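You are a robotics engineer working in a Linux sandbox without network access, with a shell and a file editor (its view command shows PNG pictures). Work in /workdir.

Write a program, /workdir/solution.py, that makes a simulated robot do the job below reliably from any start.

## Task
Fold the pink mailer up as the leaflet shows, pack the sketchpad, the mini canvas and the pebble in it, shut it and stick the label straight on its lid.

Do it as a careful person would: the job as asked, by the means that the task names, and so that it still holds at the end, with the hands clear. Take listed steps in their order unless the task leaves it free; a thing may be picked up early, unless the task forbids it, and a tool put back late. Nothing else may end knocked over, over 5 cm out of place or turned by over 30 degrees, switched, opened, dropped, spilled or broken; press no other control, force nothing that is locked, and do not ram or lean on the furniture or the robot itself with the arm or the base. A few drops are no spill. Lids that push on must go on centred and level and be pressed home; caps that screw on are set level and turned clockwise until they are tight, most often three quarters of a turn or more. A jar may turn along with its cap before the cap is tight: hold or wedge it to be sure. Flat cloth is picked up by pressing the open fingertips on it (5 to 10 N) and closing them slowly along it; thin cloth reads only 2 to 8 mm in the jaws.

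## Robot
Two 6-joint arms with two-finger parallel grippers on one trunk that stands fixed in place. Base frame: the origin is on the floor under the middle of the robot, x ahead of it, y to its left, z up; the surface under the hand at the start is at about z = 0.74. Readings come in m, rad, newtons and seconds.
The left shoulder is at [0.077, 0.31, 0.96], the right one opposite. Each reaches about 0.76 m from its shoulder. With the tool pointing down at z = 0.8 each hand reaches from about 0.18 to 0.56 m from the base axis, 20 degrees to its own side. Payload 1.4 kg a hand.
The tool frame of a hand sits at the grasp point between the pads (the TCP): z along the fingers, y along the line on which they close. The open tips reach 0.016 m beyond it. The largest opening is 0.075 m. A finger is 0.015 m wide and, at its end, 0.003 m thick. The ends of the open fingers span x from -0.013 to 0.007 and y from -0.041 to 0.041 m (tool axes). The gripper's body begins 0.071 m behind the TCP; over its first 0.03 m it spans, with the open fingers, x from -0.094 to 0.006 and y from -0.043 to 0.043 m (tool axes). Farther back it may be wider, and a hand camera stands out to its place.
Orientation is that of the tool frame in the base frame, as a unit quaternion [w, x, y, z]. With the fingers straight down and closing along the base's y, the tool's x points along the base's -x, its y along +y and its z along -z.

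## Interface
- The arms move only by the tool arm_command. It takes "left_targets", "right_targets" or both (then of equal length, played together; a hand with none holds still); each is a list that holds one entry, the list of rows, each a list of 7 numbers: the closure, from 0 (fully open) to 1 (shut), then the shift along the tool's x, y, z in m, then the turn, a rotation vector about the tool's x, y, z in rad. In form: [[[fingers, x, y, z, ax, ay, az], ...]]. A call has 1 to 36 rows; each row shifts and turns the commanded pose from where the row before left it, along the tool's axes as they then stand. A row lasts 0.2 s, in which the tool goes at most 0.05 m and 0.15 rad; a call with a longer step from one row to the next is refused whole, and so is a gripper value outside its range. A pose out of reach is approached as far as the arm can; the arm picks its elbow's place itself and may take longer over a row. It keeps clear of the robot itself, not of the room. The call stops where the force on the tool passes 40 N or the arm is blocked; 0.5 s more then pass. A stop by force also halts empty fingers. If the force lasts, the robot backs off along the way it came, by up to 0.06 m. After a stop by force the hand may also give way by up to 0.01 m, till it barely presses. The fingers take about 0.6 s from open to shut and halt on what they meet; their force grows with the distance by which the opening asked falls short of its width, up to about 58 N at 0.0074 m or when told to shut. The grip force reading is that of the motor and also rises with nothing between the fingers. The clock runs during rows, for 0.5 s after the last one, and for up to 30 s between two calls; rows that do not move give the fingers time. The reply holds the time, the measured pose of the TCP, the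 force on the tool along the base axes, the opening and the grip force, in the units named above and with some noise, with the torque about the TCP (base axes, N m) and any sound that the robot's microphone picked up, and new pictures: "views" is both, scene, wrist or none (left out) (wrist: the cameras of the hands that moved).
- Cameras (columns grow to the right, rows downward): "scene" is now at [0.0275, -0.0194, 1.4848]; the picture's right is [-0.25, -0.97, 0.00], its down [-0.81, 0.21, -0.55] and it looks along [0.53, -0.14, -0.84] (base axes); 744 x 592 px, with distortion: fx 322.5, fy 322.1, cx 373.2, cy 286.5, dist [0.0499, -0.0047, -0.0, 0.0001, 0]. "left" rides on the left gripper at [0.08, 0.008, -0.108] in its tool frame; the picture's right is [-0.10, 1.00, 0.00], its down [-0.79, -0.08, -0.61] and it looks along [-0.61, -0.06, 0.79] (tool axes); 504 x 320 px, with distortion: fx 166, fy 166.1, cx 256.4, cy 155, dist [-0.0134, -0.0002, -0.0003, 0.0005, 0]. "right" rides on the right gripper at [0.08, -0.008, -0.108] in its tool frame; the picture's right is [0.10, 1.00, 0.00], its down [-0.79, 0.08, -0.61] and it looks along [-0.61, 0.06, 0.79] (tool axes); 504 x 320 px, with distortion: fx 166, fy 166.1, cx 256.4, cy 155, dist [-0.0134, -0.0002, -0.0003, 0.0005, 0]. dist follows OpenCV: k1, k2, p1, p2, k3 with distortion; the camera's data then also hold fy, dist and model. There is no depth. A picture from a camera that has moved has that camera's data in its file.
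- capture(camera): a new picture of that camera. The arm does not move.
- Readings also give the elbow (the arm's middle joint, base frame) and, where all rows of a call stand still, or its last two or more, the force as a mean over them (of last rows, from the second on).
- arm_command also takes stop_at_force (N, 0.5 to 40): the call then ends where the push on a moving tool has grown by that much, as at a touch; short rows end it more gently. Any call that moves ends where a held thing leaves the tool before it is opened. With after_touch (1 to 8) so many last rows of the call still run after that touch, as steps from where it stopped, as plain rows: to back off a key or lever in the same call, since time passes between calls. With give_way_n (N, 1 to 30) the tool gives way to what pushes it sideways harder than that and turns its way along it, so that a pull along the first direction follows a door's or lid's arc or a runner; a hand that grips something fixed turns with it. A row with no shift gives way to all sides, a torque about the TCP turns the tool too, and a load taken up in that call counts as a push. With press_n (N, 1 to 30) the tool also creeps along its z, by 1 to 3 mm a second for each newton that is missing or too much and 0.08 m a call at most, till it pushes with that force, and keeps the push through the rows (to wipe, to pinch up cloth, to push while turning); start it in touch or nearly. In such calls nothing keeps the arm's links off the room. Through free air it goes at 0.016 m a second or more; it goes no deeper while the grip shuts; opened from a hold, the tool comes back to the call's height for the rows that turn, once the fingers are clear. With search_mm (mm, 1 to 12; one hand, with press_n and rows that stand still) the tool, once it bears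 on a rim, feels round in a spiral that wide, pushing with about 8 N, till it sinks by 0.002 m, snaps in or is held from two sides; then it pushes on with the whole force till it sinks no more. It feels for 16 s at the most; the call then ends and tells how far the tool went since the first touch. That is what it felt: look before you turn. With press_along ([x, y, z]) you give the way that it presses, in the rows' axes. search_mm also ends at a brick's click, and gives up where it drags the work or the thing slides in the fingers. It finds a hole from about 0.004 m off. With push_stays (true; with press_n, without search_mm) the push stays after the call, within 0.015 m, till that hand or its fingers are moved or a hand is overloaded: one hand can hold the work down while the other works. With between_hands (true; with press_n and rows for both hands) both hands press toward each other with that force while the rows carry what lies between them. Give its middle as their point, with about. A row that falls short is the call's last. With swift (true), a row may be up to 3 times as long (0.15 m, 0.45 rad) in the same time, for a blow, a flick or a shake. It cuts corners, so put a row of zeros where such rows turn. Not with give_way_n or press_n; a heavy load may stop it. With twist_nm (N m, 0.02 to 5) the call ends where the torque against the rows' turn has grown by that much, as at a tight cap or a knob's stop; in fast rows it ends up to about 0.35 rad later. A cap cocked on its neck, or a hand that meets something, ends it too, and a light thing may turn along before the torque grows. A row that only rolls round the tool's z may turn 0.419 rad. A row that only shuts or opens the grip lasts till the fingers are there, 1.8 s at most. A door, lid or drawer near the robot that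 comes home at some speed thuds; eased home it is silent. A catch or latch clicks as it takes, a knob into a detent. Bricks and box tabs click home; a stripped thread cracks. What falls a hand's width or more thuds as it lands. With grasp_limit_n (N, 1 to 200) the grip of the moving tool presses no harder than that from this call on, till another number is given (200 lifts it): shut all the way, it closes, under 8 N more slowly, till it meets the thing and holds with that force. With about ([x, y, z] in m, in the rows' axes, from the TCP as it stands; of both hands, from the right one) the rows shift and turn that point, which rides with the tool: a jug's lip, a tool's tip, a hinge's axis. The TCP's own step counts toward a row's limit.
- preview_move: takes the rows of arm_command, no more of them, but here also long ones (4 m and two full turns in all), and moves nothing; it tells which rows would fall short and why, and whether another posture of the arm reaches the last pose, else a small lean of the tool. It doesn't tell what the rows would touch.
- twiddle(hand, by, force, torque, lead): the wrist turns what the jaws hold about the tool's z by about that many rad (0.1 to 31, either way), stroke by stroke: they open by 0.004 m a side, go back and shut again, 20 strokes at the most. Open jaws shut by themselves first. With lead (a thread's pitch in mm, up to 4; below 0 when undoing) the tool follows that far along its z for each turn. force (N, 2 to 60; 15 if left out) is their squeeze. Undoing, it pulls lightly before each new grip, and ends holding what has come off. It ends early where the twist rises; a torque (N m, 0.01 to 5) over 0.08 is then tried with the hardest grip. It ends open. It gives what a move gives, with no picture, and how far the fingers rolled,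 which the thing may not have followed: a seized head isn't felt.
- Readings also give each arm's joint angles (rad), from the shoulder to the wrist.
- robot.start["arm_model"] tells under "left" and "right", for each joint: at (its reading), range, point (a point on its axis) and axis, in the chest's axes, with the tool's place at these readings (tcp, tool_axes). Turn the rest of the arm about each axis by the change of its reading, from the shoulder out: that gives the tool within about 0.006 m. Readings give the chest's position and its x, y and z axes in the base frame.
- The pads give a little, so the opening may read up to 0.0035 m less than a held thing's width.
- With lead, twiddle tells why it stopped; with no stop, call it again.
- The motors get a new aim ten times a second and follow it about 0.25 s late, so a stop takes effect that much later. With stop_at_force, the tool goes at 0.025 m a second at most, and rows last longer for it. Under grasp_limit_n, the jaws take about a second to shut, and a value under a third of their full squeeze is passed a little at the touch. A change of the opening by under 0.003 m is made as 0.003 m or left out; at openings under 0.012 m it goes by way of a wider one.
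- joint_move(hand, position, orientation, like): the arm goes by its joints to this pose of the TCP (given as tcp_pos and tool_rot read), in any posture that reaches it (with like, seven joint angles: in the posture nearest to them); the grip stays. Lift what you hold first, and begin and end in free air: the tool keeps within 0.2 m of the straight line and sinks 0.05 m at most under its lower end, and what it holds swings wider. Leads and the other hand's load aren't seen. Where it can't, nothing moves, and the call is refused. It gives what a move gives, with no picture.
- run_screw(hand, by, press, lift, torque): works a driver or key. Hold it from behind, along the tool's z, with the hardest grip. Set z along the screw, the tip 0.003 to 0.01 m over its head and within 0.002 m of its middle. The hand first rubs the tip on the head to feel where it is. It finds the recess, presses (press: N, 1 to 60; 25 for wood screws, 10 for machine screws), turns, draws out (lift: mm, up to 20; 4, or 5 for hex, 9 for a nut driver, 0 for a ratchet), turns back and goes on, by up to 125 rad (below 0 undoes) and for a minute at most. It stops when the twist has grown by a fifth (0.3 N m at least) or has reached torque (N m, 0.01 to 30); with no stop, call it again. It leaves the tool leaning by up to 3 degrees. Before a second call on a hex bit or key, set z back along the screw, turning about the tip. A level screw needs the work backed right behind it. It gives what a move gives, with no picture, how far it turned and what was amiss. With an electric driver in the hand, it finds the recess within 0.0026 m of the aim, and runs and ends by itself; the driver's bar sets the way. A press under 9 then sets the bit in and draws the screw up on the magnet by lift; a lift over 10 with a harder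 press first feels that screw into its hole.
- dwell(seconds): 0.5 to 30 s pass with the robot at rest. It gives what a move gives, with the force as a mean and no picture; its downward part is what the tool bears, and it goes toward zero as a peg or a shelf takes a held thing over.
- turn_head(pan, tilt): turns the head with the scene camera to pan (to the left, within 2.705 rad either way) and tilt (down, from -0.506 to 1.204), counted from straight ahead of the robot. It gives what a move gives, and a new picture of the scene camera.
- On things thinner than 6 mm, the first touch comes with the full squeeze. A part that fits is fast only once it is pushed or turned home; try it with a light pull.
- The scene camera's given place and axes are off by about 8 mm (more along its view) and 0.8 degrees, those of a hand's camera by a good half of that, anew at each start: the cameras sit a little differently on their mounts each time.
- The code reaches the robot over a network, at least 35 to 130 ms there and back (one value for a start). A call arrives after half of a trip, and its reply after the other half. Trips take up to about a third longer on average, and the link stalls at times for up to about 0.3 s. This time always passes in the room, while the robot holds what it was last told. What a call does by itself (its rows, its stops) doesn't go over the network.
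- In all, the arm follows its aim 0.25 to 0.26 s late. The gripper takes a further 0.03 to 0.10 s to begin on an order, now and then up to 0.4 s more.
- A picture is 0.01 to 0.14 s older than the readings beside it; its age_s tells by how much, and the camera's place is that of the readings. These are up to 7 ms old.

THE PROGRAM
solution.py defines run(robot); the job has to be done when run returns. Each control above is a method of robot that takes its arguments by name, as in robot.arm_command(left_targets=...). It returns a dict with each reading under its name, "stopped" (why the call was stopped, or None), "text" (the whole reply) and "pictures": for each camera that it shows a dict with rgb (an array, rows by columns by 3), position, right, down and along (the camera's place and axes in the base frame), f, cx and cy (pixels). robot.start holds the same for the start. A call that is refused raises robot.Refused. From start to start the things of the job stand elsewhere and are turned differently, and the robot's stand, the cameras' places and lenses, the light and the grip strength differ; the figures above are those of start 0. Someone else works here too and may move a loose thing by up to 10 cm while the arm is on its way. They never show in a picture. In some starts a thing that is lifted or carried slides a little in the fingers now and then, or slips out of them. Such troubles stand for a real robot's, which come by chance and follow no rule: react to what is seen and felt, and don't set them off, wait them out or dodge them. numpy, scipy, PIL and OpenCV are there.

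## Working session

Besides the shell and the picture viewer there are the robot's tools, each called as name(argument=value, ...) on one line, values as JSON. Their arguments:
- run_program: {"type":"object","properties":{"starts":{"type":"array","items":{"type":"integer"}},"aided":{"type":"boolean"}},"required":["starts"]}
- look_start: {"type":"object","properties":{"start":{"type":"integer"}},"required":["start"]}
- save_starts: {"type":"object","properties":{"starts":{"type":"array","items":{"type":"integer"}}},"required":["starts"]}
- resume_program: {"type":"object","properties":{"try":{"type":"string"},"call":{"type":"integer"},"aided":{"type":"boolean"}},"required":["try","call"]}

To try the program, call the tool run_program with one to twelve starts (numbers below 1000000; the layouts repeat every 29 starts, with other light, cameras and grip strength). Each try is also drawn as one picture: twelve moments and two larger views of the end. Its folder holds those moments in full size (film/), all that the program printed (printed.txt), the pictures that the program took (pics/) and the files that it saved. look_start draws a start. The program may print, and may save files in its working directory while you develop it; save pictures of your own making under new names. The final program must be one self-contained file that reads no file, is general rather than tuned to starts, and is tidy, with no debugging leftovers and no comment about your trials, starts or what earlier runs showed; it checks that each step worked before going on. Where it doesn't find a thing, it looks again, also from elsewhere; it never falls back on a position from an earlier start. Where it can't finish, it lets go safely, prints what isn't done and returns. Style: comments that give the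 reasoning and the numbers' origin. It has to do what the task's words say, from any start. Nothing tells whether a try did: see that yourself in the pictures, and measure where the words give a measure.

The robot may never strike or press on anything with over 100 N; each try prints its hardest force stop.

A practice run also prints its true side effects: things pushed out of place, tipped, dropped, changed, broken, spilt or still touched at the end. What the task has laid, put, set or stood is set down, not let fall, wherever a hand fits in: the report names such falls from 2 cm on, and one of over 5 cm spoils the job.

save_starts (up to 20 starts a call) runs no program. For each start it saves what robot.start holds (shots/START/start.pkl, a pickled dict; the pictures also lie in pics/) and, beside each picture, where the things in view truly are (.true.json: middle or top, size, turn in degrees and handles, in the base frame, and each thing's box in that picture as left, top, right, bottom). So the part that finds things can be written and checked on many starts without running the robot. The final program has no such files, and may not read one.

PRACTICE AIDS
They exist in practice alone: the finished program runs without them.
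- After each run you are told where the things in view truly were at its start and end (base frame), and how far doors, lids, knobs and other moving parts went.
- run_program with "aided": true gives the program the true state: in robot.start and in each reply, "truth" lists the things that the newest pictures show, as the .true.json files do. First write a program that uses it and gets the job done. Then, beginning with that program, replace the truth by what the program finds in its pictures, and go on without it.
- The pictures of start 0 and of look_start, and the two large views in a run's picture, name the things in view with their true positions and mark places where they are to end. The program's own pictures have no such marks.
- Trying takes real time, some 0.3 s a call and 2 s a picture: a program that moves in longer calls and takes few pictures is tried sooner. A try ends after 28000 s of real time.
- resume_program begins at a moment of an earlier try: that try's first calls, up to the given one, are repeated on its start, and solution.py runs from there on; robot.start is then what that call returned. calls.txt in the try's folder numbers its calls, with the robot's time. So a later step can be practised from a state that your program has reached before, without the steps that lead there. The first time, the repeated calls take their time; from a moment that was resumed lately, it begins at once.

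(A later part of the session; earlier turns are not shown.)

```bash
cd /workdir && ls && wc -l src/*.py
```

```text
__pycache__
an1.py
an2.py
an3.py
an4.py
an5.py
an6.py
an7.py
avg.npy
cams.pkl
chart.png
coll.pkl
d.sh
dry
dry.py
dryall.sh
e.py
ed.py
errs.pkl
exp.py
exp_030.py
exp_051.py
f10.py
f11.py
f2.py
f3.py
f4.py
f5.py
f6.py
f7.py
f8.py
f9.py
feas.py
fits.pkl
gen_prev.py
lab.py
last.py
lg.sh
log.txt
m1.png
m2.png
marks.pkl
mk.py
montage.py
pics
prev.pkl
prev_data.py
rec.pkl
runs
shots
solution.py
src
src_050
src_064
src_067
src_068
start0
t1.py
t10.py
t11.py
t12.py
t13.py
t2.py
t3.py
t4.py
t5.py
t6.py
t7.py
t8.py
t9.py
topview.py
trace.pkl
vis.py
   235 src/desk.py
   118 src/dev.py
   363 src/fold.py
   166 src/kin.py
   145 src/label.py
    96 src/main.py
   129 src/model.py
   434 src/motion.py
   156 src/pack.py
   191 src/place.py
   136 src/shut.py
   335 src/sight.py
  2504 total
```

```bash
cd /workdir && cat src/kin.py src/motion.py
```

```text
"""Folds the pink mailer, packs it, shuts it and labels it.

Lengths are in m and forces in N. Angles of the task are in degrees, those of joints in rad.

The mailer's frame has its origin under the middle of the base, X along the long side to the right, Y towards the lid
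and Z up. s is -1 for its left side and 1 for its right, t is -1 for its front and 1 for its back.

Every step is a function of the rig that can also be rehearsed, that is, gone through on the model alone. That is how
a grip, a lean of the hand or a place for the mailer is chosen: by rehearsing the choices and taking one with room
to spare. Pictures before each touch correct both the mailer's place and the arms' own errors; pictures after it give
the creases' angles, and these decide which step comes next.
"""
import collections
import functools
import itertools
import math
import re

import cv2
import numpy as np
from scipy.spatial import cKDTree
from scipy.spatial.distance import cdist
from scipy.spatial.transform import Rotation


# ---------------------------------------------------------------------------------------------------------- geometry

UP = np.array([0., 0., 1.])


def sin(degrees):
    return math.sin(math.radians(degrees))


def cos(degrees):
    return math.cos(math.radians(degrees))


def polar(r, degrees):
    return np.array([r * cos(degrees), r * sin(degrees)])


def wrap(degrees, period=360):
    return (degrees + period / 2) % period - period / 2


def length(v):
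    return math.sqrt(np.dot(v, v))


def unit(v):
    return np.asarray(v, float) / length(v)


def cross(a, b):
    return np.array([a[1] * b[2] - a[2] * b[1], a[2] * b[0] - a[0] * b[2], a[0] * b[1] - a[1] * b[0]])


def rot(vector):
    return cv2.Rodrigues(np.asarray(vector, float))[0]


def spin(degrees):
    return rot(math.radians(degrees) * UP)


def rotvec(R):
    return Rotation.from_matrix(R).as_rotvec()


def pose(R=None, p=(0, 0, 0)):
    T = np.eye(4)
    if R is not None:
        T[:3, :3] = R
    T[:3, 3] = p
    return T


def inv(T):
    return pose(T[:3, :3].T, -T[:3, :3].T @ T[:3, 3])


def nudge(change):
    """The pose for a shift and a rotation vector."""
    return pose(rot(change[3:6]), change[:3])


def apply(T, points):
    return np.asarray(points, float) @ T[:3, :3].T + T[:3, 3]


def axes(z, x):
    """The rotation with that z axis whose x axis lies as near to x as it can."""
    z = unit(z)
    x = unit(np.asarray(x, float) - z * np.dot(x, z))
    return np.array([x, cross(z, x), z]).T


def heading_of(T):
    return math.degrees(math.atan2(T[1, 0], T[0, 0]))


def between(A, B, share):
    turn = rotvec(A[:3, :3].T @ B[:3, :3])
    return pose(A[:3, :3] @ rot(share * turn), A[:3, 3] + share * (B[:3, 3] - A[:3, 3]))


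def steps(A, B, shift, turn):
    """Into how many steps of at most that shift and that turn (rad) the way from A to B has to be cut."""
    angle = math.acos(max(-1., min(1., ((A[:3, :3] * B[:3, :3]).sum() - 1) / 2)))
    return max(1, math.ceil(length(B[:3, 3] - A[:3, 3]) / shift - 1e-6), math.ceil(angle / turn - 1e-4))


# -------------------------------------------------------------------------------------------------------------- arms

# The links and ranges of the arm_model in robot.start, without the third joint, which is fixed. A slew joint and three
# parallel pitch joints keep the arm in one upright plane, so that its angles for a pose can be had in closed form.
FOOT = np.array([.06, .3, .96])
SHOULDER, UPPER_ARM, FOREARM, CRANK, WRIST = .02, .264, .245, .06, .074
WRIST_TO_TCP = np.array([.044, 0, .166])
RANGES = np.array([[-2.583, 3.019], [-1.536, 2.06], [.035, 3.054], [-1.536, 1.536], [.035, 3.107], [-2.06, 2.06]])
STRAIGHT_ELBOW = math.atan2(CRANK, FOREARM)

Linkage = collections.namedtuple('Linkage', 'tool points axes')


def linkage(s, q):
    """The tool's pose, and a point and the axis of each joint, of the left (s = -1) or the right arm."""
    out = np.array([math.cos(s * q[0]), math.sin(s * q[0]), 0])
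    across = np.array([-out[1], out[0], 0])

    def ahead(pitch):
        return math.sin(pitch) * out + math.cos(pitch) * UP

    foot = FOOT * [1, -s, 1]
    shoulder = foot + SHOULDER * out
    elbow = shoulder + UPPER_ARM * ahead(q[1])
    wrist = elbow + FOREARM * ahead(q[1] + q[2]) - CRANK * ahead(q[1] + q[2] + math.pi / 2)
    along, normal = ahead(q[1] + q[2] + q[3]), ahead(q[1] + q[2] + q[3] + math.pi / 2)
    centre = wrist + WRIST * along
    z = s * math.cos(q[4]) * across + math.sin(q[4]) * along
    x = math.cos(q[5]) * normal + math.sin(s * q[5]) * cross(z, normal)
    R = np.array([x, cross(z, x), z]).T
    return Linkage(pose(R, centre + R @ WRIST_TO_TCP), np.array([foot, shoulder, elbow, wrist, centre, centre]),
                   np.array([s * UP, across, across, across, s * normal, s * z]))


def joints(s, T):
    """The angles for a pose of the tool, elbow up and wrist unflipped; beyond its reach the arm is straight."""
    x, z = T[:3, 0], T[:3, 2]
    centre = T[:3, 3] - T[:3, :3] @ WRIST_TO_TCP - FOOT * [1, -s, 1]
    slew = math.atan2(centre[1], centre[0])
    out = np.array([math.cos(slew), math.sin(slew), 0])
    pitch = math.atan2(z @ out, z[2]) % (2 * math.pi)
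    r, h = centre @ out - SHOULDER - WRIST * math.sin(pitch), centre[2] - WRIST * math.cos(pitch)
    fore = math.hypot(FOREARM, CRANK)
    bend = math.acos(max(-1., min(1., (r * r + h * h - UPPER_ARM ** 2 - fore ** 2) / (2 * UPPER_ARM * fore))))
    lift = math.atan2(r, h) - math.atan2(fore * math.sin(bend), UPPER_ARM + fore * math.cos(bend))
    normal = math.cos(pitch) * out - math.sin(pitch) * UP
    return np.array([s * slew, lift, bend + STRAIGHT_ELBOW, pitch - lift - bend - STRAIGHT_ELBOW,
                     math.acos(s * (z[1] * out[0] - z[0] * out[1])), s * math.atan2(x @ cross(z, normal), x @ normal)])


def jacobian(links, point):
    """How a point of the hand shifts (rows 0 to 2) and the hand turns (rows 3 to 5) with each joint."""
    return np.vstack([cross(links.axes.T, (point - links.points).T), links.axes.T])


# --------------------------------------------------------------------------------------------------------- waypoints

class Trouble(Exception):
    """A step can't be done, or hasn't gone as it should."""


OPEN = .075
HARD = 200                                   # the grasp limit that lifts the limit
TIP = np.array([.001, 0, .016])              # between the fingers' ends, in the tool's frame
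FRONT = (0, -1, 0)


def downward(force):
    return 0, 0, -force


class Way:
    """A waypoint: the pose of the hand's point `at`, the opening asked of the jaws and the force wanted there."""

    def __init__(self, tip, at, grip, push=(0, 0, 0), speed=.2, turn=.65, wait=0):
        self.tip, self.at, self.grip, self.push = tip, np.asarray(at, float), grip, np.asarray(push, float)
        self.speed, self.turn, self.wait = speed, turn, wait

    @property
    def tcp(self):
        return self.tip @ pose(p=-self.at)


def way_to(tcp, grip, **pace):
    return Way(tcp @ pose(p=TIP), TIP, grip, **pace)


def way(frame, tip, camera, lean=(0, 0), finger=None, gap=OPEN, grip=None, push=(0, 0, 0), back=0, **pace):
    """The waypoint for fingers that point down at tip, with everything given in the frame's axes.

    The camera is on the side that `camera` names and the hand leans by so many degrees towards X and Y. tip is the end
    of the finger on the side that `finger` names, or else the middle between the two, `back` up from their ends. The
    jaws are `gap` apart, though they may be told to go to `grip`.
    """
    R = rot([0, math.radians(lean[0]), 0]) @ rot([-math.radians(lean[1]), 0, 0]) @ axes(-UP, camera)
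    side = 0 if finger is None else np.sign(R[:, 1] @ finger)
    return Way(frame @ pose(R, tip), TIP + [0, side * gap / 2, -back], gap if grip is None else grip,
               frame[:3, :3] @ np.asarray(push, float), **pace)


def pair(frame, a, b, camera, lean, share=0, grip=None, push=(0, 0, 0), **pace):
    """The waypoint with one fingertip at a and the other at b; the push acts at that share of the way from a to b."""
    a, b = np.asarray(a, float), np.asarray(b, float)
    gap, line = length(b - a), unit(b - a)
    z = cross(line, camera)
    R = axes(-np.sign(z[2]) * z, cross(z, line))
    R = R @ rot([0, -math.radians(np.dot(lean, unit(R[:2, 0]))), 0])
    return Way(frame @ pose(R, a + share * (b - a)), TIP + [0, (share - .5) * gap * np.sign(R[:, 1] @ line), 0],
               gap if grip is None else grip, frame[:3, :3] @ np.asarray(push, float), **pace)


# ----------------------------------------------------------------------------------------------------------- one arm

# The joints are springs with friction: their stiffness (N m / rad) and how far (rad) each trails a slow command. A force
# is made by commanding as far beyond the touch as the springs need for it, which the noisy force reading can't upset.
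STIFFNESS = np.array([80., 80., 80., 10., 10., 10.])
DEAD_BAND = np.array([.004, .011, .009, .005, .007, .006])

# Balls that stand for the arm: three on the forearm, one on a motor that juts from the wrist, two on the wrist, and these
# in the tool's frame for the gripper, its camera and its fingers. Against the trunk's shelf they have radii of their own.
HAND_BALLS = np.array([[-.044, 0, -.125], [-.044, 0, -.085], [.08, 0, -.108], [-.022, 0, -.04], [-.003, 0, 0]])
RADII = np.array([.06, .05, .04, .034, .063, .047, .047, .05, .025, .03, .006])
APART = RADII + [0, 0, 0, 0, -.006, .008, .012, .012, 0, 0, 0]      # the controller keeps the hands' bodies farther apart
SHELF, SHELF_RADII = np.array([[-1, -.461, 0], [.201, .461, .86]]), np.array([.063, .047, .047, .009, -.002, .018, -.01])
# The corners of the gripper's body and of the camera, which reach the table first when the hand leans.
CORNERS = np.array(list(itertools.product((-.094, .006), (-.043, .043), (-.071, -.101)))
                   + list(itertools.product((.06, .1), (-.025, .025), (-.09, -.125))))


def hand_gap(tcp, opening, points):
    """How far the nearest of the points is from the fingers, the gripper's body and the camera, or a little less.

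    A finger is straight on the camera's side, slopes at 45 degrees on the other, and thickens outwards.
    """
    P = (points - tcp[:3, 3]) @ tcp[:3, :3]
    P = P[(P * P).sum(axis=1) < .25 ** 2]
    x, y, up = P[:, 0], abs(P[:, 1]), TIP[2] - P[:, 2]
    beyond = y - opening / 2
    finger = np.max([x - .0065, (-.004 - up - x) / 1.41, -up, up - .087, -beyond,
                     beyond - np.interp(up, (0, .02, .045), (.003, .006, .015))], axis=0)
    body = np.max([x - .006, -.094 - x, y - .045, .087 - up, up - .19], axis=0)
    camera = np.max([-x, x - .1, y - .025, .106 - up, up - .141], axis=0)
    return np.min([finger, body, camera], initial=.1)


def ball_gap(centres, radii, points):
    return (np.sqrt(cdist(centres, points, 'sqeuclidean').min(axis=1, initial=1)) - radii).min()


class Arm:
    """One arm. Poses are where the hand really is, as far as pictures have shown; only `told` is in the motors' terms."""

    def __init__(self, side, start):
        self.side, self.s = side, 1 if side == 'right' else -1
        self.offsets, self.rest = np.zeros(6), np.eye(4)
        self.read(start)
        self.rebase(self.opening)
        self.mount, self.mount_errors = inv(self.told) @ View(start['pictures'][side]).pose, []
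        self.hold, self.let_go = None, None  # how it holds the mailer, and how to let go of it
        self.load, self.put_back = 0, None   # the radius of what it carries, and how to be rid of that

    def read(self, reply):
        self.q = np.delete(reply[self.side + '_joint angles'], 2)
        self.opening = reply[self.side + '_opening']

    def pose_at(self, q):
        return linkage(self.s, q + self.offsets).tool @ self.rest

    def solve(self, tcp):
        return joints(self.s, tcp @ inv(self.rest)) - self.offsets

    @property
    def tcp(self):
        return self.pose_at(self.q)

    @property
    def lag(self):
        """From the last waypoint to where its point of the hand has come to rest."""
        return apply(self.tcp, self.aim.at) - self.aim.tip[:3, 3]

    def rebase(self, grip):
        """Goes on from where the hand stands, as the controller does after a stop, give or take some millimetres."""
        self.told, self.grip, self.exact = linkage(self.s, self.q).tool, grip, False
        self.aim, self.q_aim, self.lead = way_to(self.tcp, grip), self.q, np.zeros(6)

    def correct(self, change):
        """Takes in what a picture has told: six offsets of the joints, then a shift and a turn of the hand."""
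        self.offsets, self.rest = self.offsets + change[:6], self.rest @ nudge(change[6:])
        self.aim.tip = self.pose_at(self.q_aim) @ pose(p=self.aim.at)

    def balls(self, q):
        tool, (_, _, elbow, wrist, centre, _), hinges = linkage(self.s, q)
        return np.vstack([elbow, (2 * elbow + wrist) / 3, (elbow + 2 * wrist) / 3, centre - .058 * self.s * hinges[4], wrist, centre,
                          apply(tool, HAND_BALLS)])

    def give(self, q, at, push):
        """How far the joints yield when the hand's point `at` pushes with that force, and which share of it they can make.

        The controller takes the arm for blocked when its command is some 0.135 m or 0.35 rad ahead.
        """
        if not push.any():
            return 0, 1
        links = linkage(self.s, q)
        J = jacobian(links, apply(links.tool, at))
        change = push @ J[:3] / STIFFNESS
        share = 1 / max(1, length(J[:3] @ change) / .115, length(J[3:] @ change) / .31)
        return share * change, share

    def plan(self, ways):
        """Cuts the waypoints up into rows. Returns these, as (opening, pose to tell), and the state after them."""
        rows, q, told, A, grip = [], self.q_aim, self.told, self.aim, self.aim.grip
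        lead = np.clip(self.lead + 2 * (q - self.q), -DEAD_BAND, DEAD_BAND)
        for B in ways:
            count = max(min(steps(T, B.tip, .2 * B.speed, .2 * B.turn) for T in (A.tip, A.tcp @ pose(p=B.at))),
                        math.ceil(abs(B.grip - A.grip) / .03), math.ceil(length(B.push - A.push) / 8))
            if B.push.any() and not A.push.any():
                # The touch may come late, and at over 0.045 m/s it would be a knock; 4 N take 9 mm of the command.
                count = max(count, math.ceil(length(B.push) / 4 + (B.tip - A.tip)[:3, 3] @ unit(B.push) / .009))
            for u in np.arange(1, count + 1) / count:
                at, before = A.at + u * (B.at - A.at), q
                q = self.solve(between(A.tip, B.tip, u) @ pose(p=-at))
                lead = np.clip(lead + 3 * (q - before), -DEAD_BAND, DEAD_BAND)
                beyond = q + lead + self.give(q, at, A.push + u * (B.push - A.push))[0]
                goal = linkage(self.s, np.clip(beyond, RANGES[:, 0] + .01, RANGES[:, 1] - .01)).tool
                # The jaws don't make changes of under 3 mm truly, so small ones are saved up.
                wanted = A.grip + u * (B.grip - A.grip)
                if u == 1 or min(abs(wanted - grip), abs(wanted - B.grip)) >= .004:
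                    grip = wanted
                parts = steps(told, goal, .048, .145)
                rows += [(grip, between(told, goal, (k + 1) / parts)) for k in range(parts)]
                told = goal
            rows += rows[-1:] * B.wait
            A = B
        return rows, (A, q, lead)

    def row(self, grip, goal):
        step = inv(self.told) @ goal
        self.grip, self.told = grip, goal
        return [float(np.clip(1 - grip / OPEN, 0, 1)), *step[:3, 3].tolist(), *rotvec(step[:3, :3]).tolist()]

    def resume(self, rows):
        """The rest of a move that was stopped, led in from where the hand has been left."""
        (grip, goal), self.told, self.exact = rows[0], linkage(self.s, self.q).tool, False
        count = steps(self.told, goal, .03, .12)
        return [(grip, between(self.told, goal, (k + 1) / count)) for k in range(count)] + rows[1:]


# ----------------------------------------------------------------------------------------------------------- the rig

class Rig:
    """The robot and what is known of its surroundings. It carries moves out or, while rehearsing, only weighs them."""

    def __init__(self, robot):
        self.robot, self.heard, self.labelled = robot, '', False
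        self.arms = self.left, self.right = Arm('left', robot.start), Arm('right', robot.start)
        self.box, self.desk = Mailer((.45, -.15, -90)), Desk()      # somewhere ahead, till it has been found
        self.doubt, self.head_error = np.diag(DOUBT ** 2), np.eye(4)
        self.rehearsing, self.ease, self.floor, self.slack, self.why = False, 1, 0, 0, ''

    def other(self, arm):
        return self.left if arm is self.right else self.right

    def call(self, control, **arguments):
        try:
            reply = getattr(self.robot, control)(**arguments)
        except self.robot.Refused as refusal:
            for arm in self.arms:
                arm.rebase(arm.grip)
            raise Trouble(f'refused: {refusal}') from None
        self.heard += ''.join(re.findall(r'heard:.*', reply['text']))
        for arm in self.arms:
            if arm.side + '_opening' in reply:
                arm.read(reply)
        return reply

    # Rehearsing

    def need(self, room, least, plenty, why):
        """Notes how much room a rehearsed move has for something: an ease of 0 at the least, of 1 where it has plenty."""
        ease = (room - least) / (plenty - least) + self.slack
        if self.rehearsing and ease < self.ease:
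            self.ease, self.why = ease, why
            if ease <= self.floor:
                raise Trouble('no room: ' + why)

    def ease_of(self, step, *arguments, floor=0):
        """Goes through a step without moving. Returns its least ease, or 0 as soon as that is no more than floor."""
        saved = [(part, dict(vars(part))) for part in (self, self.box, self.desk, *self.arms)]
        self.rehearsing, self.ease, self.floor = True, 1, floor
        try:
            step(self, *arguments)
            return self.ease
        except Trouble:
            return 0
        finally:
            why = self.why
            for part, state in saved:
                vars(part).update(state)
            self.why = why

    def choose(self, step, options, costs=None):
        """The arguments for which the step has most ease; a cost of 1 halves that. Without costs, earlier ones are cheaper."""
        options = list(options)
        weights = .5 ** (np.linspace(0, 1, len(options)) if costs is None else np.asarray(costs))
        least, most = (self.floor, self.ease) if self.rehearsing else (0, 1)
        best, merit = None, 0
        for k in np.argsort(-weights, kind='stable'):
            if merit >= most * weights[k]:
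                break
            ease = self.ease_of(step, *options[k], floor=max(least, merit / weights[k]))
            if ease > 0:
                best, merit = options[k], min(ease, most) * weights[k]
        if best is None and not (self.rehearsing or self.slack):
            # Rather than give up, it uses up the safety margins.
            self.slack = .35
            try:
                return self.choose(step, options, costs)
            finally:
                self.slack = 0
        if best is None:
            raise Trouble(f'no room to {step.__name__.replace("_", " ")}: {self.why}')
        trace_choice(self, step, best)  #dev
        return best

    def do(self, step, options, costs=None):
        return step(self, *self.choose(step, options, costs))

    def trunk_gap(self, balls):
        outside = np.maximum(0, np.maximum(SHELF[0] - balls[4:], balls[4:] - SHELF[1]))
        return (np.linalg.norm(outside, axis=1) - SHELF_RADII).min()

    def arms_gap(self, arm, balls):
        other = self.other(arm)
        return (cdist(balls, other.balls(other.q_aim)) - APART[:, None] - APART).min()

    def weigh(self, arm, w):
        """Rehearses one waypoint. The hand's way round the card is part of each step; the forearm's is checked here."""
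        tcp = w.tcp
        q = arm.solve(tcp)
        change, share = arm.give(q, w.at, w.push)
        beyond = q + change
        self.need(share, .55, .75, 'the push is too weak')
        # A nearly straight elbow and a wrist near its singular poses follow their commands badly.
        self.need((UPPER_ARM + FOREARM) * (1 - math.cos((min(q[2], beyond[2]) - STRAIGHT_ELBOW) / 2)), .003, .025, 'out of reach')
        self.need(min((np.minimum(q, beyond) - RANGES[:, 0]).min(), (RANGES[:, 1] - np.maximum(q, beyond)).min()), .04, .16, 'a joint ends')
        self.need(min(q[4], math.pi - q[4]), .25, .4, 'the wrist is singular')
        balls = arm.balls(beyond)
        self.need(self.trunk_gap(balls), .008, .025, 'the trunk')
        self.need(self.arms_gap(arm, balls), .003, .022, 'the other arm')
        self.need(apply(tcp, CORNERS)[:, 2].min() - TABLE, .005, .013, 'the table')
        things, balls = self.desk.points, arm.balls(q + arm.offsets)
        gap = max(w.grip, 2 * abs(w.at[1]))
        self.need(min(hand_gap(tcp, gap, things), ball_gap(balls[:6], RADII[:6], things)), -.002, .018, 'other things')
        self.need(ball_gap(balls[1:5], RADII[1:5] - .015, self.box.points()), 0, .015, 'the mailer')
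        arm.q_aim, arm.aim = q, w

    # Moving

    def move(self, arm, *ways, squeeze=None):
        """Takes a hand through waypoints, in straight lines. squeeze is the grasp limit from now on."""
        if self.rehearsing:
            for w in ways:
                self.weigh(arm, w)
            return
        rows, state = arm.plan(ways)
        queues = {arm: rows}
        while queues:
            count = min(36, max(map(len, queues.values())))
            arguments = {'grasp_limit_n': squeeze} if squeeze and len(queues) == 1 else {}
            for a, rows in queues.items():
                arguments[a.side + '_targets'] = [[a.row(*row) for row in (rows + rows[-1:] * count)[:count]]]
            reply = self.call('arm_command', **arguments)
            slip = re.search(r'row (\d+).*left the tool', reply['stopped'] or '')
            if slip and not arm.load:
                # Card that slides from between the pads ends a call as a lost grip does, and both hands stop pushing.
                queues = {a: a.resume(queues.get(a, [])[int(slip[1]):] or [(a.grip, a.told)]) for a in self.arms}
            elif reply['stopped'] or 'out of reach' in reply['text']:
                for a in self.arms if reply['stopped'] else queues:
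                    a.rebase(a.grip)
                trace(self, arm, reply)  #dev
                raise Trouble(reply['stopped'] or 'out of reach')
            else:
                queues = {a: rows[count:] for a, rows in queues.items() if rows[count:]}
        arm.aim, arm.q_aim, arm.lead = state
        trace(self, arm, reply)  #dev

    def trimmed(self, arm, w):
        """The waypoint, moved against the error with which the hand has reached its last one."""
        if not self.rehearsing:
            w.tip[:3, 3] -= arm.lag
        return w

    def clasp(self, arm, opening, squeeze=HARD):
        """Moves the jaws alone; such a row lasts till they are there."""
        if not self.rehearsing:
            reply = self.call('arm_command', grasp_limit_n=squeeze, **{arm.side + '_targets': [[arm.row(opening, arm.told)]]})
            trace(self, arm, reply)  #dev
        arm.aim = Way(arm.aim.tip, arm.aim.at, opening, arm.aim.push)

    def free_room(self, arm, q, opening, points):
        """The least gap between the arm and anything at all, for moves through the air."""
        tcp, balls = arm.pose_at(q), arm.balls(q)
        tip = apply(tcp, TIP)
        return min(hand_gap(tcp, opening, points), ball_gap(balls[:6], RADII[:6] - .01, points),
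                   ball_gap([tip], arm.load, points) if arm.load else 1, self.trunk_gap(balls), self.arms_gap(arm, balls),
                   apply(tcp, CORNERS)[:, 2].min() - TABLE, tip[2] - opening / 2 * abs(tcp[2, 1]) - TABLE)

    def route(self, arm, goal, opening):
        """Joint angles that lead to the goal through the air: straight, or by way of higher poses at either end."""
        points = np.vstack([self.desk.points, self.box.points()])
        ends = [(arm.pose_at(q), self.free_room(arm, q, opening, points)) for q in (arm.q_aim, goal)]

        def sound(q):
            return (q > RANGES[:, 0] + .03).all() and (q < RANGES[:, 1] - .03).all() and .2 < q[4] < 2.95

        def above(q, tcp):
            shifts = [h * way_out for h in (.04, .09, .16) for way_out in (UP, -tcp[:3, 2])]
            return [tuple(p) for p in [q] + [arm.solve(pose(p=d) @ tcp) for d in shifts] if p is q or sound(p)]

        def line(a, b, step=.035):
            # Each joint counts with its lever to the farthest part of the hand.
            return np.linspace(a, b, 2 + int(abs(np.subtract(b, a)) @ [.5, .5, .4, .25, .2, .1] / step))

        @functools.lru_cache(maxsize=None)
        def spare(a, b):
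            # 3 cm are wanted, since the arm cuts corners, but near the ends no more than these have themselves.
            least = 1
            for q in line(a, b):
                p = arm.pose_at(q)[:3, 3]
                wanted = min(.03, *(gap + .3 * length(p - tcp[:3, 3]) for tcp, gap in ends)) - .004
                least = min(least, self.free_room(arm, q, opening, points) - wanted)
            return least

        # Between the two ends, the hand may also pass a pose that is drawn in and up.
        highs = [(), *((((arm.q_aim[0] + goal[0]) / 2, lift, 1.4, 1.2, 1.57, (arm.q_aim[5] + goal[5]) / 2),) for lift in (.3, 0))]
        routes = [(tuple(arm.q_aim), a, *high, b, tuple(goal))
                  for a in above(arm.q_aim, ends[0][0]) for b in above(goal, ends[1][0]) for high in highs]
        routes.sort(key=lambda route: sum(len(line(a, b)) for a, b in zip(route, route[1:]) if a != b))
        best, most = None, -np.inf
        for route in routes:
            least = 0
            for leg in sorted(zip(route, route[1:]), key=lambda leg: len(line(*leg))):
                least = min(least, spare(*leg)) if least > most else least
            if least > most:
                best, most = route, least
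            if most >= 0:
                break
        trace_route(self, arm, best, most)  #dev
        return [line(a, b, .06)[1:] for a, b in zip(best, best[1:]) if a != b]

    def travel(self, arm, w):
        if self.rehearsing:
            return self.weigh(arm, w)
        opening = arm.opening if arm.load else w.grip
        legs = self.route(arm, arm.solve(w.tcp), max(arm.opening, opening))
        ways = [way_to(arm.pose_at(q), arm.aim.grip if leg is legs[0] and len(legs) > 1 else w.grip, speed=.22, turn=.7)
                for leg in legs for q in leg]
        self.move(arm, *ways[:-1], Way(w.tip, w.at, w.grip, speed=.1, turn=.4), squeeze=None if arm.load else HARD)
        if not arm.exact:
            # Rows only add to the commanded pose. A joint move sets it outright, which settles what a stop left open.
            x, y, z, scalar = Rotation.from_matrix(arm.told[:3, :3]).as_quat()
            self.call('joint_move', hand=arm.side, position=arm.told[:3, 3].tolist(), orientation=[scalar, x, y, z],
                      like=np.insert(arm.q_aim, 2, 0).tolist())
            arm.exact = True

    def park(self, arm):
        """Takes an arm aside, clear of the work and of the head camera's view."""
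        w = way(np.eye(4), [.23, -arm.s * .49, .97], (-1, 0, 0), gap=OPEN, grip=arm.aim.grip)
        if length(arm.aim.tip[:3, 3] - w.tip[:3, 3]) > .03:
            if self.rehearsing:
                arm.q_aim, arm.aim = arm.solve(w.tcp), w
            else:
                self.travel(arm, w)

    def jump(self, arm, w):
        """Brings a hand to a waypoint through the air, after the other one has made way, unless that one is at work."""
        other = self.other(arm)
        self.release(arm)
        if not (other.let_go or other.load):
            self.park(other)
        self.travel(arm, w)

    def release(self, *arms):
        for arm in arms:
            let_go, arm.let_go, arm.hold = arm.let_go, None, None
            if let_go:
                let_go()
```

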